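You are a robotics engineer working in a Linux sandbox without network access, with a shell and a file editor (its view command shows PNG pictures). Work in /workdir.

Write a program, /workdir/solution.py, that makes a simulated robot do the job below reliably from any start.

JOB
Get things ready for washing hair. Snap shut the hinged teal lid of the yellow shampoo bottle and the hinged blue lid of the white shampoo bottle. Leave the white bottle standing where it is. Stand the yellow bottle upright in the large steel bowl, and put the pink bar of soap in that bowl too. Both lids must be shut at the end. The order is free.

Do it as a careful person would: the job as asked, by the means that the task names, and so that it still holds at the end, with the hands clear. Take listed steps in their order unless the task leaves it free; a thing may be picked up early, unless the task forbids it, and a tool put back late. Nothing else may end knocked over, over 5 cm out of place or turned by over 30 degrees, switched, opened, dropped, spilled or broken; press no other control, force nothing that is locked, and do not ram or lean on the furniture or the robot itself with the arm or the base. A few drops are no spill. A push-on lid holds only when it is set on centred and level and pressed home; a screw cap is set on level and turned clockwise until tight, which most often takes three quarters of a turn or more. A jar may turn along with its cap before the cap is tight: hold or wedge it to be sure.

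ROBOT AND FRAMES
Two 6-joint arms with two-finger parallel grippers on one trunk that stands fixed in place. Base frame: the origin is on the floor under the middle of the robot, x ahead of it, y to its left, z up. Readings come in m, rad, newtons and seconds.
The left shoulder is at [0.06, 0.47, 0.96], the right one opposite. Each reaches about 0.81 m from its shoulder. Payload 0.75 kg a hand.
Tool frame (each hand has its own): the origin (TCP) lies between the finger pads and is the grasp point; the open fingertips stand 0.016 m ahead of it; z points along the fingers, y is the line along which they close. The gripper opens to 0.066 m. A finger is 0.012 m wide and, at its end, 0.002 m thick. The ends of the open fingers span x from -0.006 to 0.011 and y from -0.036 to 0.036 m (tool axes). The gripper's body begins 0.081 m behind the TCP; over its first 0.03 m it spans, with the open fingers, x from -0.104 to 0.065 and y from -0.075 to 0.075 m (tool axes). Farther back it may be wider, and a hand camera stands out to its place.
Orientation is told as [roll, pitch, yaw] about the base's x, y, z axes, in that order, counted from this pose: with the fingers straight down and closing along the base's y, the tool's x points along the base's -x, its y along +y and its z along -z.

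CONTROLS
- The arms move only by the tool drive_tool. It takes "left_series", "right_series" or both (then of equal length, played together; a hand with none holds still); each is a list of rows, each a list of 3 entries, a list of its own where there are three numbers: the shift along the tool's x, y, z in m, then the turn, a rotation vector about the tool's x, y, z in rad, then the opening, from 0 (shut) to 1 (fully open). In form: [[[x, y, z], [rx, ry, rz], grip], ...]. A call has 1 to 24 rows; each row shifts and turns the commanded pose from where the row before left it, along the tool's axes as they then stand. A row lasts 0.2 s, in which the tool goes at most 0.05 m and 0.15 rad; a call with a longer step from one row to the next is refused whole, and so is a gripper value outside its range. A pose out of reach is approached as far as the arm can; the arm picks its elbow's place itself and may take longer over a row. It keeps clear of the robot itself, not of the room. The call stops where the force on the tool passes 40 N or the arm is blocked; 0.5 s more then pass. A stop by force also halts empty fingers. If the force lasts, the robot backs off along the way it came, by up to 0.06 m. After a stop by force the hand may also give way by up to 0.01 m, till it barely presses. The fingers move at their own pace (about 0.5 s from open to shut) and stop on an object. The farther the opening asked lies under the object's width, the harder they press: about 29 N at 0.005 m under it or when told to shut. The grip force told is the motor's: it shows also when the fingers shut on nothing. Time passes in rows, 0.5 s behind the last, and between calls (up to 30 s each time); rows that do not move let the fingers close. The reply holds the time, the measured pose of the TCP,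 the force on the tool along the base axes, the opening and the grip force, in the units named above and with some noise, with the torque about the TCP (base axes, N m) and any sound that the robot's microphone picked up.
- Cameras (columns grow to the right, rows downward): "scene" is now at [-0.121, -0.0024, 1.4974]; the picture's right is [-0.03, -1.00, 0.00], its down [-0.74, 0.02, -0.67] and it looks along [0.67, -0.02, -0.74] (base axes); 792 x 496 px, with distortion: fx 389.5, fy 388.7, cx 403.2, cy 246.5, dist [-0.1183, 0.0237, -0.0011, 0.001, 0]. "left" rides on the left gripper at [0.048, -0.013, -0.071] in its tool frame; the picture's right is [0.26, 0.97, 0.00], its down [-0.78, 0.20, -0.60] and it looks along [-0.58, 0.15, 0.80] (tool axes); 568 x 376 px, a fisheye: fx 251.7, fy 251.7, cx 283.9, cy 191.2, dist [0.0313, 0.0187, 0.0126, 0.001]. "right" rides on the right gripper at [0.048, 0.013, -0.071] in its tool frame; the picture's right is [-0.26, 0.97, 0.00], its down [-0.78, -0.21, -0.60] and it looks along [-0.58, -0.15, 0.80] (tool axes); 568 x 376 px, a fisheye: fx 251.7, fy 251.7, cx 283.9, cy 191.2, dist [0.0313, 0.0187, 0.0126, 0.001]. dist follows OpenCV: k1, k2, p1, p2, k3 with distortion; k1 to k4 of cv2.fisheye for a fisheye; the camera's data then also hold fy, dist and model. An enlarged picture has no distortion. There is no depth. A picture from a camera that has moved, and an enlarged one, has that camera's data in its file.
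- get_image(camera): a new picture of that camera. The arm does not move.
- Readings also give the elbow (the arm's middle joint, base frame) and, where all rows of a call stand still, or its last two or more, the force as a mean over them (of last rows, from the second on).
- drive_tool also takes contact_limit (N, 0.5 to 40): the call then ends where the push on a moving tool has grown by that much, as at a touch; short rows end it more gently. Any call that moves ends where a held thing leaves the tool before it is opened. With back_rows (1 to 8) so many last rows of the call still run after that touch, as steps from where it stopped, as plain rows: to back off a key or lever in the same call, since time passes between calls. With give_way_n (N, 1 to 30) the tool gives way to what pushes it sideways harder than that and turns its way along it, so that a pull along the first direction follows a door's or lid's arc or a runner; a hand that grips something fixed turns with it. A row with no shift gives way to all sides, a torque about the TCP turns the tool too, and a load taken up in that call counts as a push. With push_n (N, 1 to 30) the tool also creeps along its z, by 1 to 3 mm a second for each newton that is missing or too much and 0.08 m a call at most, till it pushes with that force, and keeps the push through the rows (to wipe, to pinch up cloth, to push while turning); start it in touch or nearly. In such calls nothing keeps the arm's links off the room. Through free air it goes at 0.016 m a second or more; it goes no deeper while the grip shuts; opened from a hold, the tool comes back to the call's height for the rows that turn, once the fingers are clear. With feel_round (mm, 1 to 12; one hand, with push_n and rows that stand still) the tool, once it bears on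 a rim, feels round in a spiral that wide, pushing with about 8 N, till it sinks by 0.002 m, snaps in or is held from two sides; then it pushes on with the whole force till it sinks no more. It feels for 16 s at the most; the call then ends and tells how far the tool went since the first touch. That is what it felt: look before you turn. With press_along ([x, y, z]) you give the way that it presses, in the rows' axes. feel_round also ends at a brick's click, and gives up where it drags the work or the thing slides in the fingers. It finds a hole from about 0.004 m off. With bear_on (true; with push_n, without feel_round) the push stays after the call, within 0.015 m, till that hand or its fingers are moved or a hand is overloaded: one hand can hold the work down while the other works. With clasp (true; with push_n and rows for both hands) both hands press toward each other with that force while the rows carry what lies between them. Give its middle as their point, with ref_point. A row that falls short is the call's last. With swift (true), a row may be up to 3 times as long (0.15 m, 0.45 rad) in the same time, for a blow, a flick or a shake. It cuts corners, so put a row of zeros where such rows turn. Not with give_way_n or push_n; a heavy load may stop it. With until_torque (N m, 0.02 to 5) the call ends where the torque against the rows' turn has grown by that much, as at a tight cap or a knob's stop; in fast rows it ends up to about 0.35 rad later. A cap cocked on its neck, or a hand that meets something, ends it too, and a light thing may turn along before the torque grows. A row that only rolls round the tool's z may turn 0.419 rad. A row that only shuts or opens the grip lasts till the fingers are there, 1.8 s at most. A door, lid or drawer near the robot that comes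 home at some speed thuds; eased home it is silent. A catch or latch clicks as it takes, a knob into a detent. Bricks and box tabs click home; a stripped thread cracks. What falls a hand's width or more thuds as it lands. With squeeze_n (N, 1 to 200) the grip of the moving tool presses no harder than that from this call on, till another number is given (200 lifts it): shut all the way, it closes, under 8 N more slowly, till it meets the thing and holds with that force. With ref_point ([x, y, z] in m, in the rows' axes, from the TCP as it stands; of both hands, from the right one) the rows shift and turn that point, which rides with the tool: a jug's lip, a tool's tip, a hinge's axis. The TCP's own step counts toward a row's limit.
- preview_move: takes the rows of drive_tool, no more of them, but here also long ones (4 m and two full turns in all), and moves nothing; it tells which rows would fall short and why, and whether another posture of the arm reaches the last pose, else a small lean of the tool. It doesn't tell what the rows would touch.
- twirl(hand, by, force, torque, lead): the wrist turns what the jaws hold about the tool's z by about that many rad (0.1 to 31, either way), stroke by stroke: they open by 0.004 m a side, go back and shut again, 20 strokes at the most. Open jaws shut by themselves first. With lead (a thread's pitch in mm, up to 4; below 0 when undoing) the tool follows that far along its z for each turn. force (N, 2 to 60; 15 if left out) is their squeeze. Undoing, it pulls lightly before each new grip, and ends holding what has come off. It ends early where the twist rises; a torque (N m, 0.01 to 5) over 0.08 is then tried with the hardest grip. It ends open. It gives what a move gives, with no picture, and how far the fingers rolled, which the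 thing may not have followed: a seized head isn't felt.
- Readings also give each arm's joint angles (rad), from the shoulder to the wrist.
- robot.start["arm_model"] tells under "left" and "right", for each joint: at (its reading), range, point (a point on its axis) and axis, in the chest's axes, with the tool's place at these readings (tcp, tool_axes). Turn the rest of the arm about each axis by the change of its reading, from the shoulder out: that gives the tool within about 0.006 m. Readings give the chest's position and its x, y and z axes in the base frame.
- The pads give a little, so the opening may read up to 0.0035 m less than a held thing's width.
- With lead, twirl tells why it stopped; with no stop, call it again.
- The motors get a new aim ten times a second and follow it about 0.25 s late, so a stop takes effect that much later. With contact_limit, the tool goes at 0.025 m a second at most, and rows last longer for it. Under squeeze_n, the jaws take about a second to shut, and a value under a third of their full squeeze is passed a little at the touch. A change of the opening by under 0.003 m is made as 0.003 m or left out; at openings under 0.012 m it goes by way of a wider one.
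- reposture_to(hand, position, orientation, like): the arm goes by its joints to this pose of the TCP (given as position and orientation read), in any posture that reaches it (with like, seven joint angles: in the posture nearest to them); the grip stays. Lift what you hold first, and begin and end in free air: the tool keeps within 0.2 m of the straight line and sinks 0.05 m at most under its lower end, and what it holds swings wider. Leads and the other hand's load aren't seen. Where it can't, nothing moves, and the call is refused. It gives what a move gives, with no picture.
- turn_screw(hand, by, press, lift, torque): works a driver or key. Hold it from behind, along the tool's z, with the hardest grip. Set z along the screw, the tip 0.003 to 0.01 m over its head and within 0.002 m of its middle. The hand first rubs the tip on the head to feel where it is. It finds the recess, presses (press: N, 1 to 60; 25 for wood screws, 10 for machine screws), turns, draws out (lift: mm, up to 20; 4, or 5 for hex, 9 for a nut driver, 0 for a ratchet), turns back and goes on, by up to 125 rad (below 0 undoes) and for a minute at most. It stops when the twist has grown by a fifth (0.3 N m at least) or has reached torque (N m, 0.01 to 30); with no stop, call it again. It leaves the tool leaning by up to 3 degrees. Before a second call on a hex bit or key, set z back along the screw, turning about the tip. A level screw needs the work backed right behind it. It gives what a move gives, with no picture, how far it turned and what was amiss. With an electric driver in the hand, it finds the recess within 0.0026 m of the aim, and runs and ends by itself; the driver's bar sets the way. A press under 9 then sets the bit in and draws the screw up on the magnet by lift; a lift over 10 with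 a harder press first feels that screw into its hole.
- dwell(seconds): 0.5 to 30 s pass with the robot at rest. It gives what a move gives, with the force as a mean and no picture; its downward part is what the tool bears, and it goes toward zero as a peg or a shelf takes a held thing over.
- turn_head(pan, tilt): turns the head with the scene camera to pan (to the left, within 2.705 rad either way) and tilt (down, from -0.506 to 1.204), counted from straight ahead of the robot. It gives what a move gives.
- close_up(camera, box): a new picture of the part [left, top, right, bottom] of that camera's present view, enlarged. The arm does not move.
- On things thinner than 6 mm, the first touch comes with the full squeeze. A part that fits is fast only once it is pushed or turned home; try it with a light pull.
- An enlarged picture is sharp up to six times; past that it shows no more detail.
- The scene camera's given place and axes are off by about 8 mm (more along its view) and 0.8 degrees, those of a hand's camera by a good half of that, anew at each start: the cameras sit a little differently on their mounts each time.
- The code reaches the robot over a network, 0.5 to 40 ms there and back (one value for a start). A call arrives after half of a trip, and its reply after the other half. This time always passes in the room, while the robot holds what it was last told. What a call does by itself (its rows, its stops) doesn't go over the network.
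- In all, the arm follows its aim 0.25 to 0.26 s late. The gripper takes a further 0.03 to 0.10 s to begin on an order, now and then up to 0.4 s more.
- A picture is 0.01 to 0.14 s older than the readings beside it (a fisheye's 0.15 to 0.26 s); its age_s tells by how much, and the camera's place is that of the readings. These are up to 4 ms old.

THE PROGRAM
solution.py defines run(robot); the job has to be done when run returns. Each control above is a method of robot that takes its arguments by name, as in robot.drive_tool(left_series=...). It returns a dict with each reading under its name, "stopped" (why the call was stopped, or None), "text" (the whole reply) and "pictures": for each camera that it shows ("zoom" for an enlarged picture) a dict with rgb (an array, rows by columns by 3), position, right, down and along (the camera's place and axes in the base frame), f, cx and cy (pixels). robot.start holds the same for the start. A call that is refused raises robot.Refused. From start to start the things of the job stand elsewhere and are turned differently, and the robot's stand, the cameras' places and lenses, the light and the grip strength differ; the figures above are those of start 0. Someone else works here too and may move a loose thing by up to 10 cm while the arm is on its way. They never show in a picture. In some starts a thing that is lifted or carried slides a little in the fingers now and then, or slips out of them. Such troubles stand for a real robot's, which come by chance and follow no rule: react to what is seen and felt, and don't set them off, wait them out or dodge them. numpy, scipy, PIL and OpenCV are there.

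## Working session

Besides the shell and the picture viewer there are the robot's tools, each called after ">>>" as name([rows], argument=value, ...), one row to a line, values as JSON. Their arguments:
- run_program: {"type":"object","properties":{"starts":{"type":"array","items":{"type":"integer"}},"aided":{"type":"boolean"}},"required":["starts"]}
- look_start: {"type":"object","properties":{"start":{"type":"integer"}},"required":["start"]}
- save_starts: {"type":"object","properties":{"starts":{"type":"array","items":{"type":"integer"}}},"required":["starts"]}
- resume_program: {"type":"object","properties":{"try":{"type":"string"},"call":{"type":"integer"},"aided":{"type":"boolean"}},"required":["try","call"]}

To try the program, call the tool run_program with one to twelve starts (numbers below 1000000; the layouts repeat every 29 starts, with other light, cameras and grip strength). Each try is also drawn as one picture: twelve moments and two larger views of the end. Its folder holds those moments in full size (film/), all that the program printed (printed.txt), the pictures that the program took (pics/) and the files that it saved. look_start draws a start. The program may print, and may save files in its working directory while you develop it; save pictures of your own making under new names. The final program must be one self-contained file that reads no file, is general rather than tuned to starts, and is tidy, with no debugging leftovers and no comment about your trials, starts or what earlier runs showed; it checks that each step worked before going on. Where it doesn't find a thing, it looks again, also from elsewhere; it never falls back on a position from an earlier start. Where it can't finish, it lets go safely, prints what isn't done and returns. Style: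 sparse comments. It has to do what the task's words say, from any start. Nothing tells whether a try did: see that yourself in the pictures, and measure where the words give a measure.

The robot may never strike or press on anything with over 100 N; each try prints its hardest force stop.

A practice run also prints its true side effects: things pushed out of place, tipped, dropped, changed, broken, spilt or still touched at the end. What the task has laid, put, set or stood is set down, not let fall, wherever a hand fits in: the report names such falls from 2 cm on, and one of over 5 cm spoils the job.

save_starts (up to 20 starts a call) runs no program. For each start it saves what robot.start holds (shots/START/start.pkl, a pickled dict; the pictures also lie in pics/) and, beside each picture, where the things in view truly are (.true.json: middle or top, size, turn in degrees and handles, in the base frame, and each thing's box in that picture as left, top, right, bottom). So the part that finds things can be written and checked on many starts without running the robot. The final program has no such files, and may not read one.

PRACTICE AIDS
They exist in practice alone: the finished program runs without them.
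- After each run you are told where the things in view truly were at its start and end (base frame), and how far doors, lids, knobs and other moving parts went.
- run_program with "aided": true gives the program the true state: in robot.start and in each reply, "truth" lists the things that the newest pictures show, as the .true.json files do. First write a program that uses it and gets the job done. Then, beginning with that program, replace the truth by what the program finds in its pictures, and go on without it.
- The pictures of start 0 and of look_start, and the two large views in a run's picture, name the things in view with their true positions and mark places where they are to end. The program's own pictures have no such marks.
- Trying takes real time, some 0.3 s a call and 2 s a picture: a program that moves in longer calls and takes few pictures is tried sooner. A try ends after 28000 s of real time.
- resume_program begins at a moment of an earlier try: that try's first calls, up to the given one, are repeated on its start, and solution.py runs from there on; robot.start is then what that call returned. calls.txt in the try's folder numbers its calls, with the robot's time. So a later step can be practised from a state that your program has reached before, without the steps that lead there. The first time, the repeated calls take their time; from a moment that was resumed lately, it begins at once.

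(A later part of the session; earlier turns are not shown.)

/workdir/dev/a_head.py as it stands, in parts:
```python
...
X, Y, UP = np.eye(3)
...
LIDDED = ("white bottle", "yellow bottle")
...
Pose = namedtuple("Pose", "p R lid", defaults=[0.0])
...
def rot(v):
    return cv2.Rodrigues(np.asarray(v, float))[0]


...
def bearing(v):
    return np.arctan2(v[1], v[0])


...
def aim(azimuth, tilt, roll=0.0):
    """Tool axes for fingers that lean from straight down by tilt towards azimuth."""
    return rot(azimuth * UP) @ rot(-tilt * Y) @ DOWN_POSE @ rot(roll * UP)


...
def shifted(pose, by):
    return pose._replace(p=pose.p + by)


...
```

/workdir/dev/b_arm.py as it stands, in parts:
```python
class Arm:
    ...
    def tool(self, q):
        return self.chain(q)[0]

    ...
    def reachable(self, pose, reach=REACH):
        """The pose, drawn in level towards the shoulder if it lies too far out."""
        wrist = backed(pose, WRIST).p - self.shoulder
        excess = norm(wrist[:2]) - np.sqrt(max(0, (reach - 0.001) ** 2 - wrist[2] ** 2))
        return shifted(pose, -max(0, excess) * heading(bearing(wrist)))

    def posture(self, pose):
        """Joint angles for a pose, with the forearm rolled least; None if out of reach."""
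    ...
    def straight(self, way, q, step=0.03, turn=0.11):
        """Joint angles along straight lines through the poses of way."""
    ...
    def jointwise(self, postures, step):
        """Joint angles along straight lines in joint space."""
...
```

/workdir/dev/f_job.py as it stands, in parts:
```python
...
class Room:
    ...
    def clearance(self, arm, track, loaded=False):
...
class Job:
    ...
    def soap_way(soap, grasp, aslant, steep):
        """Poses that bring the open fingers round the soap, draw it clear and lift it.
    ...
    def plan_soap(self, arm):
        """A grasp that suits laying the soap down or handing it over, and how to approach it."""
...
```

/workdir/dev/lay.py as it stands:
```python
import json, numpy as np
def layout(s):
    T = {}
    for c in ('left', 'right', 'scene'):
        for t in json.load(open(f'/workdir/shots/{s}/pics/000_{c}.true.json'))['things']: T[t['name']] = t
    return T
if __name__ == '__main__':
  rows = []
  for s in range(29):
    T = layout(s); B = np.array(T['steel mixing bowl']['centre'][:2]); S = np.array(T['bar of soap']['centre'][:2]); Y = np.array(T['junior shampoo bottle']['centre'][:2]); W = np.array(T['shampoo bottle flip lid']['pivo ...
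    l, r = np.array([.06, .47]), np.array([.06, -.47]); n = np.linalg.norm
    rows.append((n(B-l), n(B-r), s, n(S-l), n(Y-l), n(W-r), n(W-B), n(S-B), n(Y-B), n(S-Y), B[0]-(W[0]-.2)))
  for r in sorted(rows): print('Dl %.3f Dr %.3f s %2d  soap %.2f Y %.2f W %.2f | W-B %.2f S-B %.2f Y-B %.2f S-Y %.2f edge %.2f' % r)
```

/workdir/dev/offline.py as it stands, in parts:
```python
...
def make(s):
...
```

```bash
cd /workdir; cat dev/f_job.py
```

```text
def hand_at(point, R, local=PAD):
    """The tool pose that brings a point of the hand to a point in the room."""
    return Pose(point - R @ local, R)


def approach(goal, steep=0.0):
    """Poses that lead to a goal along the fingers or, with steep, more from above."""
    back = unit(steep * UP - (1 - steep) * goal.R[:, 2])
    return [shifted(goal, distance * back) for distance in (0.075, 0.03, 0)]


def cheapest(options, what):
    cost, choice = min(options, key=lambda option: option[0], default=(np.inf, None))
    if cost == np.inf:
        raise NoWay(f"there is no safe way to {what}")
    return choice


class Room:
    """The known things as obstacles, for checking and choosing motions."""

    def __init__(self, things, without=()):
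        clouds = [surface(name, pose) for name, pose in things.items() if name not in without]
        self.tree = cKDTree(np.vstack(clouds + [np.zeros(3)]))

    def clearance(self, arm, track, loaded=False):
        gap = 0.06
        points = np.vstack([arm.body, surface(arm.holds, arm.held)[::5]]) if loaded else arm.body
        for q in track:
            tool, _, joints = arm.chain(q)
            gap = min(gap, self.tree.query(put(points, tool), distance_upper_bound=0.06)[0].min(),
                      self.tree.query(np.linspace(joints[2], joints[4], 10), distance_upper_bound=0.1)[0].min() - 0.045,
                      put(arm.body[arm.body[:, 2] < -0.03], tool)[:, 2].min() - TABLE,
                      (joints[4] - arm.shoulder) @ heading(-arm.sign * q[0]) - 0.08)
        return gap

    def cost(self, arm, way, margin):
        """How awkward it is to drive through way; infinite if out of reach or too near anything."""
        excess = max(map(arm.stretch, way)) - REACH
        q = arm.posture(way[0]) if excess < 0.006 else None
        if q is None:
            return np.inf
        try:
            track = np.array([q] + arm.straight(way[1:], q, 0.03, 0.2))
        except Trouble:
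            return np.inf
        gap, bend = self.clearance(arm, track), np.abs(track[:, 4]).min()
        if gap < margin:
            return np.inf
        return (65 * max(0, margin + 0.018 - gap) + 2 * max(0, 0.35 - bend) + 25 * max(0, 0.2 - bend)
                + 0.3 * np.ptp(track[:, 3]) + 2 * max(0, 0.85 - track[:, 2].min())
                + max(0, np.abs(track[:, 3:]).max() - 2.0) + 100 * max(0, excess + 0.01))

    def route(self, arm, q):
        """A track by the joints to q, raised or led round as far as the things require."""
        wanted = min(0.05, self.clearance(arm, [arm.q, q], arm.holds) - 0.004)
        routes = []
        for lift, corner in product((0, 0.12, 0.25, 0.4, 0.6), range(3)):
            first, last = [end - np.clip(end[1] + 0.5, 0, lift) * np.eye(6)[1] for end in (arm.q, q)]
            via = [[], [np.r_[last[0], first[1:]]], [np.r_[first[0], last[1:]]]][corner]
            track = arm.jointwise([first, *via, last, q], 0.028 if arm.holds else 0.04)
            gaps = [self.clearance(arm, [posture], arm.holds) for posture in track]
            # Far from its ends, a track has to keep a wider berth.
            tight = sum(gap < 0.035 for gap in gaps)
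            routes.append((100 * max(0, wanted - min(gaps)) + 0.1 * tight + 0.03 * len(track), min(gaps), track))
            if min(gaps) >= wanted and not tight:
                break
        _, gap, track = min(routes, key=lambda route: route[0])
        if gap < min(wanted, 0.01):
            raise Trouble(f"the {arm.side} arm has no clear way")
        return track

    def travel(self, arm, goal):
        """Go to a distant pose; into a narrow place, straight down from above."""
        q = arm.posture(goal)
        if q is None:
            raise Trouble(f"the {arm.side} arm cannot reach there")
        ending, gap = [q], self.clearance(arm, [q], arm.holds)
        if gap < 0.025 and norm(goal.p - arm.pose.p) > 0.15:
            with suppress(Trouble):
                rise = arm.straight([arm.reachable(shifted(goal, 0.1 * UP))], q, 0.02)
                if self.clearance(arm, rise, arm.holds) > gap - 0.002:
                    ending = rise[::-1] + ending
        arm.follow(self.route(arm, ending[0]) + ending[1:])
        if norm(arm.pose.p - goal.p) > 0.01 or norm(rotvec(arm.pose.R @ goal.R.T)) > 0.06:
            arm.move(goal)


class Job:
    def __init__(self, robot):
        self.robot = robot
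        self.left, self.right = self.arms = Arm(robot, "left"), Arm(robot, "right")
        self.eyes = Eyes(robot, self.arms)
        self.things = self.eyes.things
        self.missing, self.tries, self.attempt = [], Counter(), 0

    def room(self, *without):
        return Room(self.things, without)

    def other(self, arm):
        return self.right if arm is self.left else self.left

    def nearer_arm(self, name):
        return min(self.arms, key=lambda arm: norm(self.things[name].p - arm.shoulder))

    def park(self, arm):
        goal = Pose(np.array([0.25, 0.52 * arm.sign, 1.2]), aim(0, 0))
        if norm(arm.pose.p - goal.p) > 0.02:
            self.room().travel(arm, goal)

    def close_in(self, arm, name, way_for, plan=tuple):
        """Drive through the first three poses of a way to a thing, measuring it before each move; returns the way."""
        for _ in range(2):
            choice = plan()
            self.room().travel(arm, way_for(self.things[name], *choice)[0])
            way = way_for(self.eyes.look(arm, name, 0.04), *choice)
            if max(map(arm.stretch, way)) < REACH + 0.008:
                break
        arm.move(way[1], step=0.015, within=0.003)
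        way = way_for(self.eyes.look(arm, name, 0.015), *choice)
        arm.move(way[2], step=0.015, within=0.003)
        return way

    # The lids

    @staticmethod
    def sweep_way(bottle, azimuth, tilt, higher=0.0):
        """Poses in which the open hand's rear finger swings the lid over.

        The bottle tips easily, so the finger slides up the lid until that stands upright and only then sinks.
        """
        bottle = level(bottle)
        off = wrap(azimuth - bearing(bottle.R[:, 0]))
        side = -1 if off > 0 else 1
        R = aim(azimuth, tilt, side * 0.35 * abs(np.sin(off)))
        corner = np.array([np.interp(R[:, 0] @ bottle.R[:, 0], [-0.15, 0.1], [0, 0.009]), -side * OPENING / 2, 0.016])
        past = np.interp(abs(off), [0.8, 2.2], [0, 0.016]) * heading(azimuth)
        near_edge = side * np.interp(abs(off), [1.4, 1.85], [0, 0.016])
        way = [hand_at(put(HINGE + [ahead, near_edge, height + higher], bottle) + past, R, corner)
               for ahead, height in ((-0.032, 0.007), (-0.008, 0.03), (0, 0.033), (0.008, 0.032), (0.017, 0.027),
                                     (0.026, 0.021))]
        return approach(way[0]) + way[1:]

    def plan_sweep(self, arm, name):
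        bottle = self.things[name]
        lid_open, lid_shut = self.room(), Room({**self.things, name: bottle._replace(lid=0)})
        options = []
        for swing, tilt in product(np.radians(np.arange(-100, 101, 10)), np.radians([55, 66])):
            azimuth = arm.azimuth(bottle.p) + swing
            off = abs(wrap(azimuth - bearing(bottle.R[:, 0])))
            if off < 2.3:
                way = self.sweep_way(bottle, azimuth, tilt)
                cost = lid_open.cost(arm, way[:3], 0.004) + lid_shut.cost(arm, way[2:], 0.003)
                options.append((cost + 0.25 * swing ** 2 + 0.5 * off ** 2, (azimuth, tilt)))
        return cheapest(options, f"swing the {name}'s lid")

    def sweep(self, arm, name):
        way_for = partial(self.sweep_way, higher=(0, 0.004, -0.004)[self.attempt % 3])
        way = self.close_in(arm, name, way_for, partial(self.plan_sweep, arm, name))[2:]
        if self.things[name].lid < 0.6:
            raise Trouble(f"the {name}'s lid has swung over already")
        self.eyes.snapped.discard(name)
        self.eyes.swung.add(name)
        arm.move(*way[1:4], step=0.007 * (1 + self.attempt), touching=True)
        midway = self.eyes.sight(arm, name)
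        tipping = norm((midway.p - self.things[name].p)[:2]) > 0.008
        if midway.lid > (1.15 if tipping else 1.4):
            arm.move(*way[2::-1], step=0.006)
            raise Trouble(f"the {name}'s lid does not follow the finger")
        arm.move(*way[4:], step=0.007)
        arm.move(shifted(backed(arm.pose, 0.025), 0.03 * UP))
        self.things[name] = self.things[name]._replace(lid=0.3)

    @staticmethod
    def press_way(bottle, R, lever):
        ready, touch = [hand_at(put(HINGE + [ahead, 0, height], level(bottle)), R, np.array([0.009, 0, 0.016]))
                        for ahead, height in ((0.026, 0.032), (lever, 0.016))]
        return [shifted(ready, 0.03 * UP - 0.04 * heading(bearing(R[:, 2]))), ready, touch]

    def plan_press(self, arm, name):
        bottle, others = self.things[name], self.room(name)
        options = []
        for swing, tilt in product(np.radians([0, -20, 20]), np.radians([25, 33, 41, 49, 57])):
            R = aim(arm.azimuth(bottle.p) + swing, tilt)
            options.append((others.cost(arm, self.press_way(bottle, R, 0.035), 0.015) + abs(swing) + tilt, R))
        return cheapest(options, f"press the {name}'s lid")

    def press(self, arm, name):
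        R, lever = self.plan_press(arm, name), (0.036, 0.038, 0.033)[self.attempt % 3]
        self.room().travel(arm, self.press_way(self.things[name], R, lever)[0])
        if self.eyes.look(arm, name, 0.04).lid > 0.65 + 0.08 * self.attempt:
            raise Trouble(f"the {name}'s lid has not swung over")
        arm.grip = 0.0
        arm.move(self.press_way(self.things[name], R, lever)[1], step=0.01, within=0.002)
        above, _, touch = self.press_way(self.eyes.look(arm, name, 0.015), R, lever)
        arm.move(touch, step=0.005, touching=True)
        step = 0.004 * min(1 + self.attempt, 3)
        with suppress(ForceStop):
            for _ in range(int(0.1 / step)):
                if "click" in arm.heard or arm.pose.p[2] < touch.p[2] - 0.018:
                    break
                # The joints yield under the load; keep the fingertips over their place and the wrist as it was.
                arm.nudge(-step * UP + (0.4 * (touch.p - arm.pose.p) + 0.0001 * arm.force) * [1, 1, 0],
                          0.7 * rotvec(touch.R @ arm.pose.R.T))
        try:
            arm.move(above, step=0.012, touching=True)
            arm.set_grip(1.0)
        finally:
            if "click" in arm.heard:
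                self.eyes.snapped.add(name)
                self.eyes.touched[name] = self.things[name] = self.things[name]._replace(lid=0.0)

    def shut(self, name):
        arm = self.nearer_arm(name)
        arm.heard = ""
        if self.things[name].lid > 0.6:
            self.sweep(arm, name)
        self.press(arm, name)
        if name not in self.eyes.snapped:
            raise Trouble(f"the {name}'s lid did not click")

    # Holding things

    def grasp(self, arm, name):
        arm.set_grip(0.0)
        if abs(arm.opening - GRIP_WIDTH[name]) > 0.006:
            arm.set_grip(1.0)
            raise Trouble(f"the {arm.side} hand missed the {name}")
        arm.holds, arm.held = name, compose(inverse(arm.pose), self.things.pop(name))
        arm.taken_at = arm.pose

    def check_hold(self, arm):
        """Make sure that the thing is still in the hand, and measure how it sits there."""
        if arm.opening < 0.025:
            raise Trouble(f"the {arm.holds} has slipped out of the {arm.side} hand")
        seen = self.eyes.measure(arm, arm.holds, compose(arm.pose, arm.held), (0.008,) * 3 + (0.12,) * 3 + (0.01,))
        arm.held = compose(inverse(arm.pose), seen)

    def release(self, arm):
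        arm.set_grip(1.0)
        self.things[arm.holds] = compose(arm.pose, arm.held)
        arm.holds = None

    def let_go(self, arm):
        """Release a thing that has been set down. A finger could hook it, so centre them and draw them out level."""
        name = arm.holds
        self.release(arm)
        with suppress(Trouble):
            thing = self.things[name] = level(self.eyes.measure(arm, name, self.things[name]))
            across = arm.pose.R[:, 1]
            aside = (thing.p - arm.pose.p) @ across
            if name in LIDDED and aside * (across @ thing.R[:, 0]) > 0.005:
                # The lid's tab bears on a finger, and comes free over its upper edge.
                arm.move(shifted(arm.pose, -0.02 * UP), step=0.005)
            if abs(aside) > 0.004:
                arm.move(shifted(arm.pose, np.clip(aside, -0.008, 0.008) * across), step=0.005)
        back = -arm.pose.R[:, 2]
        if back[2] < 0.7:
            back = unit(back * [1, 1, 0.2])
        arm.move(*[arm.reachable(shifted(arm.pose, far * back + rise * UP))
                   for far, rise in ((0.03, 0), (0.06, 0.04))], step=0.01)

    def raise_load(self, arm):
        rise = RIM + 0.02 - surface(arm.holds, compose(arm.pose, arm.held))[:, 2].min()
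        if rise > 0.01:
            arm.move(*[arm.reachable(shifted(arm.pose, part * rise * UP), LOADED_REACH) for part in (0.3, 0.6, 1)],
                     step=0.012)

    def lifted(self, arm, hand):
        return arm.reachable(shifted(hand, (RIM + 0.02 - TABLE) * UP), LOADED_REACH)

    def plan_table_spot(self, arm, R):
        """Where the hand, turned so, can set its load down; abreast of the bowl, it is well within the table's edge."""
        room, bowl, options = self.room(), self.things["bowl"], []
        load = surface(arm.holds, compose(Pose(np.zeros(3), R), arm.held))
        for ahead, aside in product((-0.03, 0.01, 0.05), np.arange(0.2, 0.51, 0.05)):
            hand = Pose(np.r_[bowl.p[:2] + [ahead, arm.sign * aside], TABLE - load[:, 2].min()], R)
            gap = room.tree.query(load + hand.p)[0].min()
            if gap > 0.04:
                options.append((room.cost(arm, [self.lifted(arm, hand), hand], 0.02) + 10 * abs(gap - 0.18), hand))
        return cheapest(options, f"set the {arm.holds} down")

    # The soap

    @staticmethod
    def soap_grasp(tilt, back):
        """The tool's pose in the soap's frame."""
        return hand_at(np.array([-back, 0, 0.006 * np.cos(tilt)]), aim(0, tilt))

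    def plan_lay(self, arm, held):
        """The cost and the pose of bringing the held soap as low into the bowl as the hand allows."""
        bowl, options = self.things["bowl"], [(np.inf, None)]
        azimuth = arm.azimuth(bowl.p)
        offsets = np.arange(-0.02, 0.041, 0.004)[:, None] * heading(azimuth)
        for tilt in np.radians(np.arange(10, 56, 1.5)):
            hand = Pose(bowl.p, aim(azimuth, tilt))
            soap = compose(hand, held)
            touch = rise_needed(put(SOAP, soap) + offsets[:, None], bowl)
            clear = rise_needed(put(arm.body[arm.body[:, 2] < -0.03], hand) + offsets[:, None], bowl, 0.008)
            for offset, low, free in zip(offsets, touch, clear):
                goal = shifted(hand, offset + max(low - 0.003, free) * UP)
                if arm.stretch(goal) < REACH - 0.001 and free - low < 0.035:
< truncated lines 303-359 >
...e(soap, grasp)))
        self.grasp(taker, "soap")
        taker.taken_at = None
        giver.set_grip(1.0)
        giver.holds = None
        giver.move(backed(giver.pose, 0.08), step=0.015)
        self.park(giver)
        self.check_hold(taker)

    def lay_way(self, arm):
        goal = cheapest([self.plan_lay(arm, arm.held)], "lay the soap into the bowl")
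        top = self.things["bowl"].p[2] + 0.03 - put(SOAP, compose(goal, arm.held))[:, 2].min()
        return [arm.reachable(shifted(goal, rise * UP)) for rise in (top, 0.6 * top, 0.025, 0)]

    def lay_soap(self, arm):
        self.room().travel(arm, self.lay_way(arm)[0])
        self.check_hold(arm)
        self.eyes.check_bowl()
        way = self.lay_way(arm)
        arm.move(*way[:3], step=0.02)
        arm.move(way[3], step=0.007, touching=True)
        self.release(arm)
        arm.move(way[2], step=0.015)
        slack = (0.02, 0.02, 0.004, 0.15, 0.15, 0.4, 0.01)
        with suppress(Trouble):
            self.things["soap"] = self.eyes.measure(arm, "soap", self.things["soap"], slack)
        arm.move(way[1], way[0], step=0.02)

    def deliver_soap(self, arm):
        other, alone = self.other(arm), self.plan_lay(arm, arm.held)[0]
        if self.plan_takeover(other)[0] + HANDOVER_COST < alone:
            cost, meeting = self.plan_meeting(arm, other)
            if cost < alone:
                self.hand_over(arm, other, *meeting)
                arm = other
        self.lay_soap(arm)

    def take_soap(self):
        arm = self.nearer_arm("soap")
        self.move_bottle_from("bowl", 0.1)
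        try:
            way = self.close_in(arm, "soap", self.soap_way, partial(self.plan_soap, arm))
        except NoWay:
            self.move_bottle_from("soap", 0.2)
            raise
        drag = (way[3].p - way[2].p) * [1, 1, 0]
        if norm(drag) > 0.005:
            arm.move(arm.reachable(way[3]), step=0.005, within=0.003)
            self.things["soap"] = shifted(self.things["soap"], drag)
        self.grasp(arm, "soap")
        arm.move(arm.reachable(way[4]), step=0.015)
        self.check_hold(arm)
        self.raise_load(arm)
        self.deliver_soap(arm)

    # The yellow bottle

    def stand_way(self, arm, held, swing, side):
        """Poses that lower the bottle beside the soap and shove that aside; and how far it is shoved."""
        bowl = self.things["bowl"]
        R = rot((arm.azimuth(bowl.p) + swing - bearing(held.R[2])) * UP)
        away, entry = side * R[:, 0], 0.0
        if self.eyes.in_bowl("soap"):
            soap = self.things["soap"]
            away = side * heading(bearing(soap.R[:, 0]) + np.pi / 2)
            entry = max(0.0, (soap.p - bowl.p) @ away + 0.036 + (BODY @ R.T @ away).max())
        # The whole foot has to end well within the flat of the floor.
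        final, way = min(entry, 0.035 - (BODY[:32] @ R.T @ away).max()), []
        for offset in np.linspace(entry, final, 3):
            bottle = Pose(bowl.p + offset * away, R)
            way.append(compose(shifted(bottle, rise_needed(put(BODY, bottle), bowl, 0.005) * UP), inverse(held)))
        top = bowl.p[2] + 0.02 + BOTTLE_HEIGHT - compose(way[0], held).p[2]
        above = [arm.reachable(shifted(way[0], part * top * UP), LOADED_REACH) for part in (1, 0.6, 0.25)]
        return above + way, entry - final

    def plan_stand(self, arm, held, room, before):
        options = []
        for swing, side in product(np.radians([0, -12, 12]), (-1, 1)):
            way, shove = self.stand_way(arm, held, swing, side)
            strain = max(0, max(map(arm.stretch, way[3:])) - 0.535)
            drawn_in = norm((way[0].p - way[3].p)[:2])
            cost = room.cost(arm, before + way, 0.008) + 40 * shove + 10 * drawn_in + 15 * strain + 3 * abs(swing)
            options.append((cost, (swing, side)))
        return min(options, key=lambda option: option[0])

    @staticmethod
    def bottle_way(bottle, azimuth, tilt):
        return approach(hand_at(bottle.p - 0.006 * UP, aim(azimuth, tilt)))

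    def plan_bottle(self, arm):
        """The grasp of the cap that lets the bottle end broadside to the soap."""
        bottle, room, options = level(self.things["yellow bottle"]), self.room("yellow bottle"), []
        for swing, tilt in product(np.radians(np.arange(-90, 91, 15)), np.radians([56, 63, 70, 77])):
            choice = arm.azimuth(bottle.p) + swing, tilt
            way = self.bottle_way(bottle, *choice)
            before = way + [self.lifted(arm, way[-1])]
            if room.cost(arm, before, 0.012) < np.inf:
                strain = max(0, arm.stretch(way[-1]) - LOADED_REACH + 0.005)
                cost = self.plan_stand(arm, compose(inverse(way[-1]), bottle), room, before)[0]
                options.append((cost + 0.15 * swing ** 2 + 80 * strain, choice))
        return cheapest(options, "take the yellow bottle")

    def lift_bottle(self):
        arm = self.nearer_arm("yellow bottle")
        self.close_in(arm, "yellow bottle", self.bottle_way, partial(self.plan_bottle, arm))
        # The cap's known height shows how far this arm hangs under its readings.
        arm.sag = 0.4 * (self.things["yellow bottle"].p[2] - TABLE - BOTTLE_HEIGHT)
        self.grasp(arm, "yellow bottle")
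        arm.move(arm.reachable(shifted(arm.taken_at, 0.02 * UP)), step=0.008)
        self.check_hold(arm)
        if inverse(arm.held).p[2] > 0.002:
            arm.settle(0.03)
            self.let_go(arm)
            raise Trouble("the yellow bottle slid down in the fingers")
        arm.move(self.lifted(arm, arm.taken_at), step=0.015)
        return arm

    def take_bottle(self):
        self.stand_bottle(self.lift_bottle())

    def move_bottle_from(self, name, distance):
        """If the yellow bottle stands that near to a thing, it is in the hand's way: stand it aside."""
        bottle = None if "yellow bottle" in self.missing else self.things["yellow bottle"]
        if bottle and lean(bottle) < FALLEN and norm((bottle.p - self.things[name].p)[:2]) < distance:
            arm = self.lift_bottle()
            with suppress(NoWay):
                arm.taken_at = self.plan_table_spot(arm, arm.pose.R)
            self.put_down(arm)
            raise Trouble(f"the yellow bottle stood too near the {name}")

    def undo_turn(self, arm, seen, goal):
        """Make up for a turn that the bowl's wall or the soap has given the bottle in the fingers."""
        with suppress(Trouble):
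            now = self.eyes.measure(arm, arm.holds, compose(arm.pose, seen), (0.005,) * 3 + (0.1, 0.1, 0.05, 0.01))
            change = compose(compose(seen, inverse(now)), arm.pose)
            if 0.04 < norm(rotvec(change.R)) < 0.25:
                goal, arm.held = compose(goal, change), compose(inverse(change), arm.held)
                arm.move(goal, step=0.004, touching=True)
        return goal

    def stand_bottle(self, arm):
        room = self.room()
        plan = cheapest([self.plan_stand(arm, arm.held, room, [])], "stand the yellow bottle in the bowl")
        top = self.stand_way(arm, arm.held, *plan)[0][0]
        direct = abs(arm.q[3]) < 2 and room.cost(arm, [arm.reachable(arm.pose), top], 0.008) < 4
        if direct and self.room("bowl").clearance(arm, arm.straight([top], arm.q), True) > 0.03:
            arm.move(top, step=0.02)
        else:
            room.travel(arm, top)
        self.check_hold(arm)
        seen = arm.held
        self.eyes.check_bowl()
        self.eyes.measure_load(arm, arm.sag)
        way = self.stand_way(arm, arm.held, *plan)[0]
        arm.move(*way[:3], step=0.015)
        arm.move(way[3], step=0.008)
        with suppress(ForceStop):
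            arm.move(*way[4:], step=0.005, touching=True)
        goal = self.undo_turn(arm, seen, way[-1])
        bears = arm.settle(0.03)
        miss = arm.pose.p - goal.p + 0.005 * UP
        if 0.011 < miss[2] < 0.02:
            arm.sag += 0.7 * miss[2]
        if not bears or norm(miss[:2]) > 0.015 or miss[2] > 0.011:
            raise Trouble("the yellow bottle does not come down freely on the floor of the bowl")
        self.let_go(arm)

    @staticmethod
    def righting(bottle, part):
        """The fallen bottle, swung that part of the way up about its foot."""
        axis = bottle.R[:, 2]
        across = unit(np.cross(axis, UP))
        foot = bottle.p - 0.192 * axis + 0.02 * np.cross(axis, across)
        return compose(Pose(foot, rot(part * lean(bottle) * across)), shifted(bottle, -foot))

    def righting_way(self, arm, bottle, first, last, roll):
        """The hand's poses for that swing; the cap pivots between the fingers where the hand cannot follow."""
        way = [hand_at(put(-0.004 * UP, self.righting(bottle, part)),
                       aim(bearing(bottle.R[:, 2]), first + part * (last - first), roll))
               for part in np.linspace(0, 1, 7)]
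        return way[:1] + [arm.reachable(pose, LOADED_REACH) for pose in way[1:]]

    def plan_righting(self):
        bottle, room, options = self.things["yellow bottle"], self.room("yellow bottle"), []
        tilts = np.radians(np.arange(-60, 61, 15))
        for arm, first, last, roll in product(self.arms, tilts, tilts, (0, np.pi)):
            pivot = lean(bottle) + first - last
            if 0 < lean(bottle) + first < 2.2 and -0.2 < pivot < 1.7:
                way = self.righting_way(arm, bottle, first, last, roll)
                dragged = norm(way[-1].p - self.righting(bottle, 1).p)
                cost = room.cost(arm, approach(way[0]) + way[1:], 0.008) + 0.4 * abs(pivot) + 10 * dragged
                options.append((cost, (arm, first, last, roll)))
        return cheapest(options, "stand the yellow bottle up")

    def right_bottle(self):
        """Stand the fallen bottle up on the table."""
        arm, *plan = self.plan_righting()
        self.close_in(arm, "yellow bottle", lambda bottle: approach(self.righting_way(arm, bottle, *plan)[0]))
        bottle = self.things["yellow bottle"]
        way = self.righting_way(arm, bottle, *plan)
        self.grasp(arm, "yellow bottle")
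        arm.held = compose(inverse(way[-1]), self.righting(bottle, 1)._replace(p=put(PAD, way[-1]) + 0.004 * UP))
        inside = "bowl" in self.things and norm((way[-1].p - self.things["bowl"].p)[:2]) < 0.13
        arm.taken_at = None if inside else way[-1]
        rise = RIM + 0.02 - TABLE if inside else 0.02
        arm.move(*way[1:], arm.reachable(shifted(way[-1], rise * UP), LOADED_REACH), step=0.012)
        self.check_hold(arm)
        for _ in range(2):
            self.eyes.measure_load(arm, 0, 0.3)
            arm.move(arm.reachable(compose(level(compose(arm.pose, arm.held)), inverse(arm.held))), step=0.01)
        if inside:
            arm.taken_at = self.plan_table_spot(arm, arm.pose.R)
            arm.move(self.lifted(arm, arm.taken_at), shifted(arm.taken_at, 0.02 * UP), step=0.015)
        if not arm.settle(0.05):
            raise Trouble("the yellow bottle does not come down on the table")
        self.let_go(arm)

    # The whole job

    def withdraw(self, arm):
        """Bring a hand into free air after a step has ended or broken off."""
        if arm.holds and arm.opening < 0.025:
            arm.holds = None
        if arm.holds:
            return self.raise_load(arm)
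        if arm.grip < 1:
            arm.set_grip(1.0)
        room = self.room()
        if room.clearance(arm, [arm.q]) < 0.02:
            goals = [arm.reachable(approach(arm.pose, steep)[0]) for steep in (0, 0.5, 1)]
            tracks = [arm.straight([goal], arm.q, 0.012) for goal in goals]
            arm.follow(max(tracks, key=lambda track: sum(room.clearance(arm, [q]) for q in track)))
        self.park(arm)

    def search(self):
        """Look for what is missing with the head turned, then with the hands."""
        for pan in (0.35, -0.35):
            if self.missing:
                self.robot.turn_head(pan=pan, tilt=0.9)
                self.missing = self.eyes.survey(self.missing)
                self.robot.turn_head(pan=0, tilt=0.8)
        for arm in self.arms:
            for x, y, azimuth, tilt in ((0.3, 0.3, 0.0, 0.0), (0.47, 0.33, -1.1, 0.2)):
                if self.missing and not any(other.holds for other in self.arms):
                    lookout = Pose(np.array([x, y * arm.sign, 1.15]), aim(azimuth * arm.sign, tilt))
                    self.room().travel(arm, arm.reachable(lookout, LOADED_REACH))
                    self.missing = self.eyes.survey(self.missing, arm.side)
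            if not arm.holds:
                self.park(arm)

    def take_stock(self):
        for arm in self.arms:
            self.withdraw(arm)
        loads = [arm.holds for arm in self.arms if arm.holds]
        missing = self.eyes.survey([name for name in ("bowl", *LIDDED, "soap") if name not in loads])
        self.missing = [name for name in missing if name == "bowl" or not loads]
        self.search()

    def steps_left(self):
        """What remains to be done: its wording, the things it needs in sight, and how."""
        for arm in self.arms:
            if arm.holds:
                step = self.deliver_soap if arm.holds == "soap" else self.stand_bottle
                return [(f"bring the {arm.holds} into the bowl", ["bowl"], partial(step, arm))]
        steps = [(f"snap the {name}'s lid shut", [name], partial(self.shut, name))
                 for name in LIDDED if self.eyes.lid_open(name)]
        if "soap" in self.missing or not self.eyes.in_bowl("soap"):
            steps.append(("put the soap in the bowl", ["soap", "bowl"], self.take_soap))
        name = "yellow bottle"
        if name in self.missing or not self.eyes.in_bowl(name) or lean(self.things[name]) > 0.12:
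            steps.append(("stand the yellow bottle in the bowl", [name, "bowl"], self.take_bottle))
        return steps

    def put_down(self, arm):
        """Set the load down on the table."""
        place = arm.taken_at or self.plan_table_spot(arm, aim(0, 0.4) if arm.holds == "soap" else arm.pose.R)
        with suppress(Trouble):
            self.room().travel(arm, self.lifted(arm, place))
            arm.move(shifted(place, 0.015 * UP), step=0.012)
        arm.settle(arm.pose.p[2] - place.p[2] + 0.025)
        self.let_go(arm)

    def work(self):
        """Take the next step; tells whether there was one that may still succeed."""
        self.take_stock()
        for what, needs, step in self.steps_left():
            if self.tries[what] < TRIES and not set(needs) & set(self.missing):
                self.attempt = self.tries[what]
                self.tries[what] += 1
                if "yellow bottle" in needs and lean(self.things["yellow bottle"]) > FALLEN:
                    step = self.right_bottle
                step()
                return True
        loaded = [arm for arm in self.arms if arm.holds]
        for arm in loaded:
            self.put_down(arm)
        return bool(loaded)
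```

```bash
cd /workdir; sed -n 296,362p dev/f_job.py; cat dev/g_run.py; cat dev/offline.py; cat dev/t_moved.py
```

```text
            hand = Pose(bowl.p, aim(azimuth, tilt))
            soap = compose(hand, held)
            touch = rise_needed(put(SOAP, soap) + offsets[:, None], bowl)
            clear = rise_needed(put(arm.body[arm.body[:, 2] < -0.03], hand) + offsets[:, None], bowl, 0.008)
            for offset, low, free in zip(offsets, touch, clear):
                goal = shifted(hand, offset + max(low - 0.003, free) * UP)
                if arm.stretch(goal) < REACH - 0.001 and free - low < 0.035:
                    drop = soap.p[2] + max(low, free) - (bowl.p[2] - RIM + BOWL_FLOOR + 0.015)
                    options.append((50 * drop + 25 * max(0, free - low + 0.016) + 0.3 * abs(soap.R[2, 0]), goal))
        return min(options, key=lambda option: option[0])

    def plan_takeover(self, arm, back=0.019):
        """The cost of laying the soap down, and the grasp at one end that suits it best."""
        grasps = [self.soap_grasp(tilt, back) for tilt in np.radians([20, 30, 40, 50, 60, 70, 80])]
        return min(((self.plan_lay(arm, inverse(grasp))[0], grasp) for grasp in grasps), key=lambda option: option[0])

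    @staticmethod
    def soap_way(soap, grasp, aslant, steep):
        """Poses that bring the open fingers round the soap, draw it clear and lift it.

        In a tight place the hand has to lean aside; shutting it so would roll the soap over.
        """
        leaning = compose(level(soap), Pose(0.011 * abs(aslant) * UP, rot(aslant * X)))
        clear = compose(level(soap), Pose(-0.19 * aslant * Y, np.eye(3)))
        return approach(compose(leaning, grasp), steep) + approach(compose(clear, grasp), steep)[::-2]

    def plan_soap(self, arm):
        """A grasp that suits laying the soap down or handing it over, and how to approach it."""
        soap, room, options = self.things["soap"], self.room("soap"), [(np.inf, None)]
        handed = self.plan_takeover(self.other(arm))[0] + HANDOVER_COST
        for tilt, end in product(np.radians(np.arange(-15, 46, 7.5)), (0, 1, -1)):
            # Fingers that lean over the soap's free end have to leave more of it to the other hand.
            overhang = max(0, -end * tilt)
            grasp = self.soap_grasp(tilt, end * (0.019 + 0.01 * overhang))
            cost = min(self.plan_lay(arm, inverse(grasp))[0], handed if end else np.inf) + 0.19 * abs(end) + overhang
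            for aslant, turn, steep in product(np.radians([0, -8, 8, -16, 16, -24, 24]), (0, np.pi), (0, 1)):
                choice = compose(Pose(0, rot(turn * UP)), grasp), aslant, steep
                least = cost + (4 + 2 * abs(end)) * abs(aslant) + 0.1 * steep
                if all(least < total for total, _ in options):
                    options.append((least + room.cost(arm, self.soap_way(soap, *choice), 0.008), choice))
        return cheapest(options, "take the soap")

    def plan_meeting(self, giver, taker):
        """Where the giver holds the soap out over the bowl, and the taker's grasp of it."""
        room, options = self.room(), []
        for back, flip in product((0.019, 0.023, 0.027), (X, Y, UP, 0 * UP)):
            choice = compose(Pose(0, rot(np.pi * flip)), self.plan_takeover(taker, back)[1])
            taking = compose(giver.held, choice)
            gap = cKDTree(giver.body).query(put(taker.body, taking))[0].min()
            if gap < 0.005 or taking.R[2, 2] > 0:
                continue
            for x, azimuth, roll in product((0.52, 0.48, 0.44), np.radians(np.arange(50, 111, 10)), (-1, 1)):
                place = np.array([x, 0, 1.14])
                give = hand_at(place, aim(-giver.sign * azimuth, np.pi / 2, roll * np.pi / 2), giver.held.p)
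                cost = room.cost(giver, approach(give), 0.02) + room.cost(taker, approach(compose(give, taking)), 0.02)
                cost += 0.3 * abs(azimuth - 1.4) + 5 * abs(x - self.things["bowl"].p[0])
                options.append((cost + 150 * max(0, 0.012 - gap) + 70 * (back - 0.019), (give, choice)))
        return min(options, key=lambda option: option[0], default=(np.inf, None))

    def hand_over(self, giver, taker, give, grasp):
        self.room().travel(giver, give)
        self.check_hold(giver)
        self.things["soap"] = compose(giver.pose, giver.held)
        self.close_in(taker, "soap", lambda soap: approach(compose(soap, grasp)))
        self.grasp(taker, "soap")
        taker.taken_at = None
        giver.set_grip(1.0)
def run(robot):
    job = Job(robot)
    robot.turn_head(pan=0, tilt=0.8)
    for _ in range(8 * TRIES):
        try:
            if not job.work():
                break
        except (Trouble, robot.Refused, ValueError, cv2.error) as trouble:
            print("Trouble:", trouble)
    left = [what for what, _, _ in job.steps_left()]
    print("Not done: " + "; ".join(left) if left else "Done.")
import sys, pickle, time, types
sys.path.insert(0, '/workdir/dev')
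for f in ('a_head', 'c_view', 'd_shapes', 'b_arm', 'e_eyes', 'f_job'): exec(open(f'/workdir/dev/{f}.py').read())
from lay import layout
np.set_printoptions(precision=3, suppress=True, linewidth=220)
def make(s):
    st = pickle.load(open(f'/workdir/shots/{s}/start.pkl', 'rb')); st['pictures'] = {}
    job = Job(types.SimpleNamespace(start=st)); T = layout(s)
    Yb, S = T['junior shampoo bottle'], T['bar of soap']
    job.things.update({'bowl': Pose(np.r_[T['steel mixing bowl']['centre'][:2], RIM], np.eye(3)),
        'white bottle': Pose(np.array(T['shampoo bottle flip lid']['pivot']) + [.021, 0, -.001], np.eye(3), 1.75),
        'yellow bottle': Pose(np.r_[Yb['centre'][:2], 1.045], rot(np.radians(Yb['yaw'] - 90) * UP), 1.92),
        'soap': Pose(np.array(S['centre']), rot(np.radians(S['yaw']) * UP))})
    return job
import json, glob
def load(path):
    path = path.replace('.png', ''); d = json.load(open(path + '.json')); d['rgb'] = cv2.imread(path + '.png')[:, :, ::-1]; return d
from offline import *
from multiprocessing import Pool
def case(s, k):
    job = make(s); rng = np.random.default_rng(1000 * s + k); T = job.things
    for n in LIDDED: T[n] = T[n]._replace(lid=0.0)
    for _ in range(100):
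        p = T['soap'].p + rng.uniform(.05, .095) * heading(rng.uniform(0, 2 * np.pi))
        if norm((p - T['bowl'].p)[:2]) > .163 and norm((p - T['yellow bottle'].p)[:2]) > .095 and p[0] - (T['white bottle'].p[0] - .19) > .05: break
    T['soap'] = Pose(p, rot(rng.normal(0, .12) * UP) @ T['soap'].R)
    return job
def one(a):
    job = case(*a); T = job.things; p = T['soap'].p
    try: job.plan_soap(job.nearer_arm('soap')); ok = True
    except Trouble: ok = False
    return a, ok, round(norm((p - T['bowl'].p)[:2]), 3), round(norm((p - T['yellow bottle'].p)[:2]), 3), round(np.degrees(wrap(bearing(T['soap'].R[:, 0]) - bearing(p - T['bowl'].p), np.pi))), round(norm((p - job.left.shoulder)[:2]), 3)
if __name__ == '__main__':
    R = Pool(2).map(one, [(s, k) for s in range(29) for k in range(int(sys.argv[1]))])
    bad = [r for r in R if not r[1]]; print(len(bad), 'of', len(R))
    for r in bad: print(r)
    pickle.dump([r[0] for r in bad], open('/tmp/bad.pkl', 'wb'))
```

```bash
cd /workdir; cat dev/b_arm.py; grep -n "#8[01]\|#7[0-9]" runs/053_start285/log.txt | tail -12
```

```text
class Arm:
    """One arm: its kinematics, and moves that lead the joints through their friction."""

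    def __init__(self, robot, side):
        self.robot, self.side = robot, side
        self.sign = 1 if side == "left" else -1
        model, chest = robot.start["arm_model"][side], np.array(robot.start["chest position"])
        self.used = [i for i, (low, high) in enumerate(model["range"]) if high > low]
        self.q0 = np.array(model["at"])[self.used]
        self.low, self.high = np.array(model["range"])[self.used].T
        self.points = np.array(model["point"])[self.used] + chest
        self.axes = unit(np.array(model["axis"])[self.used])
        self.tool0 = Pose(model["tcp"] + chest, Rotation.from_matrix(np.transpose(model["tool_axes"])).as_matrix())
        self.shoulder = self.points[1]
        self.body = hand_points(self.sign)
        self.grip, self.heard = 1.0, ""
        self.holds, self.held, self.taken_at, self.sag = None, None, None, 0.0
        self.read(robot.start)
        self.command, self.lead = self.q, np.zeros(6)

    def read(self, reply):
        turned = Rotation.from_euler("xyz", reply[self.side + "_orientation"]).as_matrix()
        self.pose = Pose(np.array(reply[self.side + "_position"]), turned @ DOWN_POSE)
        self.opening = reply[self.side + "_opening"]
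        self.force = np.array(reply[self.side + "_force"])
        self.heard += str(reply.get("heard") or "")
        self.q = self.solve(self.pose, np.array(reply[self.side + "_joint angles"])[self.used])[0]

    def chain(self, q):
        """The tool's pose, and each joint's axis and place."""
        R, t, axes, points = np.eye(3), np.zeros(3), [], []
        for axis, point, turn in zip(self.axes, self.points, q - self.q0):
            axes.append(R @ axis)
            points.append(R @ point + t)
            R = R @ rot(axis * turn)
            t = points[-1] - R @ point
        return compose(Pose(t, R), self.tool0), np.array(axes), np.array(points)

    def tool(self, q):
        return self.chain(q)[0]

    def solve(self, goal, q):
        for _ in range(40):
            tool, axes, points = self.chain(q)
            error = np.r_[goal.p - tool.p, WRIST * rotvec(goal.R @ tool.R.T)]
            if norm(error) < 1e-4:
                break
            J = np.vstack([np.cross(axes, tool.p - points).T, WRIST * axes.T])
            step = np.linalg.solve(J.T @ J + 2e-5 * np.eye(6), J.T @ error)
            q = np.clip(q + step * min(1.0, 0.4 / np.abs(step).max()), self.low, self.high)
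        return q, norm(error)

    def stretch(self, pose):
        return norm(backed(pose, WRIST).p - self.shoulder)

    def azimuth(self, point):
        return bearing(point - self.shoulder)

    def reachable(self, pose, reach=REACH):
        """The pose, drawn in level towards the shoulder if it lies too far out."""
        wrist = backed(pose, WRIST).p - self.shoulder
        excess = norm(wrist[:2]) - np.sqrt(max(0, (reach - 0.001) ** 2 - wrist[2] ** 2))
        return shifted(pose, -max(0, excess) * heading(bearing(wrist)))

    def posture(self, pose):
        """Joint angles for a pose, with the forearm rolled least; None if out of reach."""
        if not 0.2 < self.stretch(pose) < REACH + 0.008:
            return None
        wrist = backed(pose, WRIST).p
        q = np.array([-self.sign * self.azimuth(wrist), 0, 1.2, 0, 0, 0])
        for _ in range(7):
            straight, axes, points = self.chain(q)
            J = np.cross(axes[:3], points[4] - points[:3]).T
            q[:3] += np.clip(np.linalg.solve(J, wrist - points[4]), -0.5, 0.5)
        a, b, c = Rotation.from_matrix(straight.R.T @ pose.R @ rot(1e-4 * Y)).as_euler("ZYZ")
        signs = np.sign(np.sum(axes[3:] * straight.R.T[[2, 1, 2]], 1))
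        both = [np.r_[q[:3], wrap(signs * angles)] for angles in ((a, b, c), (a + np.pi, -b, c + np.pi))]
        both = [q for q in both if np.all((q > self.low + 0.1) & (q < self.high - 0.1))]
        return min(both, key=lambda q: q[3] ** 2 + 0.7 * q[5] ** 2, default=None)

    def straight(self, way, q, step=0.03, turn=0.11):
        """Joint angles along straight lines through the poses of way."""
        track, last = [], self.tool(q)
        for goal in way:
            swing = rotvec(goal.R @ last.R.T)
            count = int(max(norm(goal.p - last.p) / step, norm(swing) / turn)) + 1
            for part in np.arange(1, count + 1) / count:
                q, miss = self.solve(Pose(last.p + part * (goal.p - last.p), rot(part * swing) @ last.R), q)
                if miss > 0.003:
                    raise Trouble(f"the {self.side} arm cannot reach there")
                track.append(q)
            last = goal
        return track

    def jointwise(self, postures, step):
        """Joint angles along straight lines in joint space."""
        track, last = [], self.q
        for q in postures:
            count = np.max(np.abs(q - last) / [step / 0.7, step / 0.7, step / 0.5, 0.14, 0.11, 0.14])
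            track += list(np.linspace(last, q, int(np.ceil(count)) + 1)[1:])
            last = q
        return track or [last]

    def friction(self, q):
        """Each joint's sag and the half-width of its dead band."""
        tool, _, points = self.chain(q)
        levers = (np.array([points[2], points[4], tool.p]) - self.shoulder) @ heading(self.azimuth(points[4]))
        lever = levers @ [0.35, 0.4, 0.25]
        return (np.array([0, 40 * lever, 0, 0, 3, 0]) / 1000,
                np.array([3.5, 10.5 + 23 * lever, 8.5, 4.5, 5, 4.5]) / 1000)

    def send(self, commands, leeway=0.12):
        """Drive the commanded pose through these joint angles; the hand must stay within leeway of it."""
        rows, places, (p, R, _) = [], [], self.tool(self.command)
        for goal in map(self.tool, commands):
            swing = rotvec(R.T @ goal.R)
            count = int(max(norm(goal.p - p) / 0.048, norm(swing) / 0.145)) + 1
            places += list(np.linspace(p, goal.p, count + 1)[1:])
            for _ in range(count):
                rows.append([(R.T @ (goal.p - p) / count).tolist(), (swing / count).tolist(), self.grip])
                R = R @ rot(swing / count)
            p = goal.p
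        for first in range(0, len(rows), 24):
            reply = self.robot.drive_tool(**{self.side + "_series": rows[first:first + 24]})
            self.read(reply)
            stopped = reply["stopped"]
            if stopped or norm(self.pose.p - places[first:first + 24][-1]) > leeway:
                sag, band = self.friction(self.q)
                self.command, self.lead = self.q, np.clip(sag / band, -1, 1)
                kind = ForceStop if "force" in str(stopped) else Trouble
                raise kind(f"the {self.side} arm did not get there: {stopped or 'it fell short'}")
        self.command = commands[-1]

    def lead_along(self, track, touching):
        commands, last, lead = [], self.q, self.lead
        for i, q in enumerate(track):
            ahead = track[min(i + 1, len(track) - 1)] - last
            lead = np.where(np.abs(ahead) > 0.002, np.sign(ahead), lead)
            sag, band = self.friction(q)
            if i == 0 and np.any(np.abs(lead - self.lead)[:3] > 0.5) and not touching:
                commands.append(self.q - sag + 0.9 * lead * band)
            commands.append(q - sag + lead * band)
            last = q
        self.lead = lead
        self.send(commands + commands[-1:], 0.06)
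        if not touching:
            self.command = self.q - sag + lead * band

    def follow(self, track, touching=False):
        """Drive along a track. Friction alone can trip the force stop; so go on slowly while that gets ahead."""
        stops = []
        while True:
            try:
                return self.lead_along(track, touching)
            except ForceStop:
                if self.q[2] > 1.3 or any(norm(self.pose.p - stop) < 0.008 for stop in stops):
                    raise
                stops.append(self.pose.p)
                passed = np.argmin(norm(np.array(track) - self.q))
                track = self.jointwise(track[min(passed + 1, len(track) - 1):], 0.008)

    def move(self, *way, step=0.03, within=None, touching=False):
        """Straight moves through the poses; with within, the last is corrected until it is that near."""
        self.follow(self.straight(way, self.q, step), touching)
        for _ in range(2):
            if within and norm(self.pose.p - way[-1].p) > within:
                self.follow(self.straight(way[-1:], self.q, step))

    def nudge(self, by, turn=0 * UP):
        """Shift and turn the commanded pose, whatever the hand bears on."""
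        p, R, _ = self.tool(self.command)
        self.send([self.solve(Pose(p + by, rot(turn) @ R), self.command)[0]])

    def settle(self, depth):
        """Sink in small steps until the hand bears on something; tells whether it does."""
        floor, stalls = self.pose.p[2] - depth, 0
        while stalls < 2 and self.pose.p[2] > floor:
            before = self.pose.p[2]
            with suppress(ForceStop):
                self.nudge(-0.0035 * UP)
            stalls = stalls + 1 if before - self.pose.p[2] < 0.0012 else 0
        return stalls == 2

    def set_grip(self, grip):
        self.grip = grip
        self.send([self.command] * 3)


112:  #81 l t=119.9 to [0.449 0.211 0.949] err [-3.4  0.6 -5.3] 0.7d F [ 3. -3.  6.] q [ 1.05 -0.23  1.78  2.49] dq 0.02 op 0.0658 
```

```bash
cd /workdir/dev; cat > /tmp/r.py <<'E'
from offline import *
job = make(24); T = job.things
for n in LIDDED: T[n] = T[n]._replace(lid=0.0)
print({n: (t.p, round(np.degrees(bearing(t.R[:,0])))) for n, t in T.items()})
T['soap'] = Pose(np.array([.449,.208,.868]), rot(np.radians(105)*UP))
T['yellow bottle'] = Pose(np.array([.419,.317,1.051]), rot(np.radians(-94)*UP), 0.0)
T['bowl'] = shifted(T['bowl'], np.array([.003,.004,0]))
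arm = job.left
arm.q = arm.posture(Pose(np.array([0.25, 0.52, 1.2]), aim(0, 0))); arm.pose = arm.tool(arm.q)
ch = job.plan_soap(arm); print(ch)
way = job.soap_way(T['soap'], *ch)
room = job.room(); r2 = job.room('soap')
for w in way:
    q = arm.posture(w); print(w.p, q, room.clearance(arm, [q]), r2.clearance(arm, [q]))
goal = way[0]; q = arm.posture(goal)
rise = arm.straight([arm.reachable(shifted(goal, 0.1 * UP))], q, 0.02)
print([round(room.clearance(arm, [x]), 4) for x in rise])
for lift, corner in product((0, 0.12, 0.25, 0.4, 0.6), range(3)):
    first, last = [end - np.clip(end[1] + 0.5, 0, lift) * np.eye(6)[1] for end in (arm.q, q)]
    via = [[], [np.r_[last[0], first[1:]]], [np.r_[first[0], last[1:]]]][corner]
    track = arm.jointwise([first, *via, last, q], 0.04)
    print(lift, corner, np.array([room.clearance(arm, [p]) for p in track]) * 1000 // 1)
E
PYTHONPATH=.:$PYTHONPATH python /tmp/r.py
```

```text
{'bowl': (array([ 0.504, -0.022,  0.975]), 0), 'white bottle': (array([ 0.53 , -0.24 ,  1.045]), 0), 'yellow bottle': (array([0.422, 0.316, 1.045]), -96), 'soap': (array([0.447, 0.203, 0.865]), -84)}
(Pose(p=array([-0.003,  0.   ,  0.006]), R=array([[ 0.991, -0.   , -0.131],
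       [-0.   , -1.   ,  0.   ],
       [-0.131,  0.   , -0.991]]), lid=0.0), np.float64(0.0), 1)
[0.45  0.205 0.949] [ 0.559  0.357  1.458  0.094  1.232 -0.777] 0.018879216259396613 0.018879216259396613
[0.45  0.205 0.904] [ 0.559  0.404  1.542  0.099  1.102 -0.791] 0.013132719644009005 0.015687076860824038
[0.45  0.205 0.874] [ 0.559  0.444  1.585  0.104  1.02  -0.8  ] 0.006618375528139931 0.012194436159524556
[0.45  0.205 0.874] [ 0.559  0.444  1.585  0.104  1.02  -0.8  ] 0.006618375528139931 0.012194436159524556
[0.45  0.205 0.949] [ 0.559  0.357  1.458  0.094  1.232 -0.777] 0.018879216259396613 0.018879216259396613
[np.float64(0.0184), np.float64(0.0138), np.float64(0.0261), np.float64(0.0409), np.float64(0.0565)]
0 0 [60. 60. 60. 60. 60. 60. 60. 37.  8.  0.  0.  2.  1.  3. 18.]
0 1 [60. 60. 60. 60. 60. 60. 60. 60. 60. 60. 60. 60. 60. 60. 60. 60. 60. 60. 60. 60. 50. 30. 16. 15. 21. 26. 11. 11. 18.]
0 2 [60. 60. 60. 60. 60. 60. 60. 60. 60. 60. 60. 60. 60. 60. 60. 60. 60. 60. 60. 53. 34. 17.  1.  1.  0.  0.  1.  2. 18.]
0.12 0 [60. 60. 60. 60. 60. 60. 60. 60. 60. 60. 39. 18.  1.  7. 22. 17. 14. 10. 16. 18.]
0.12 1 [60. 60. 60. 60. 60. 60. 60. 60. 60. 60. 60. 60. 60. 60. 60. 60. 60. 60. 60. 60. 60. 60. 60. 55. 38. 32. 35. 41. 27. 14. 10. 16. 18.]
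0.12 2 [60. 60. 60. 60. 60. 60. 60. 60. 60. 60. 60. 60. 60. 60. 60. 60. 60. 60. 60. 60. 52. 35. 20. 13.  2.  0.  4.  3.  3. 14. 10. 16. 18.]
0.25 0 [60. 60. 60. 60. 60. 60. 60. 60. 60. 60. 60. 51. 37. 28. 37. 54. 53. 36. 22. 10. 16. 18.]
0.25 1 [60. 60. 60. 60. 60. 60. 60. 60. 60. 60. 60. 60. 60. 60. 60. 60. 60. 60. 60. 60. 60. 60. 60. 60. 54. 54. 60. 53. 36. 22. 10. 16. 18.]
0.25 2 [60. 60. 60. 60. 60. 60. 60. 60. 60. 60. 60. 60. 60. 60. 60. 60. 60. 60. 60. 55. 38. 20.  9. 10. 20. 35. 48. 53. 36. 22. 10. 16. 18.]
0.4 0 [60. 60. 60. 60. 60. 60. 60. 60. 60. 60. 60. 60. 60. 60. 60. 60. 60. 60. 60. 45. 28. 13. 14. 18.]
0.4 1 [60. 60. 60. 60. 60. 60. 60. 60. 60. 60. 60. 60. 60. 60. 60. 60. 60. 60. 60. 60. 60. 60. 60. 60. 60. 60. 60. 60. 45. 28. 13. 14. 18.]
0.4 2 [60. 60. 60. 60. 60. 60. 60. 60. 60. 60. 60. 60. 60. 60. 60. 60. 60. 60. 60. 53. 49. 49. 54. 60. 60. 60. 60. 60. 45. 28. 13. 14. 18.]
0.6 0 [60. 60. 60. 60. 60. 60. 60. 60. 60. 60. 60. 60. 60. 60. 60. 60. 60. 60. 60. 60. 60. 60. 60. 42. 26. 12. 15. 18.]
0.6 1 [60. 60. 60. 60. 60. 60. 60. 60. 60. 60. 60. 60. 60. 60. 60. 60. 60. 60. 60. 60. 60. 60. 60. 60. 60. 60. 60. 60. 60. 60. 60. 42. 26. 12. 15. 18.]
0.6 2 [60. 60. 60. 60. 60. 60. 60. 60. 60. 60. 60. 60. 60. 60. 60. 60. 60. 60. 60. 60. 60. 60. 60. 60. 60. 60. 60. 60. 60. 60. 60. 42. 26. 12. 15. 18.]
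```

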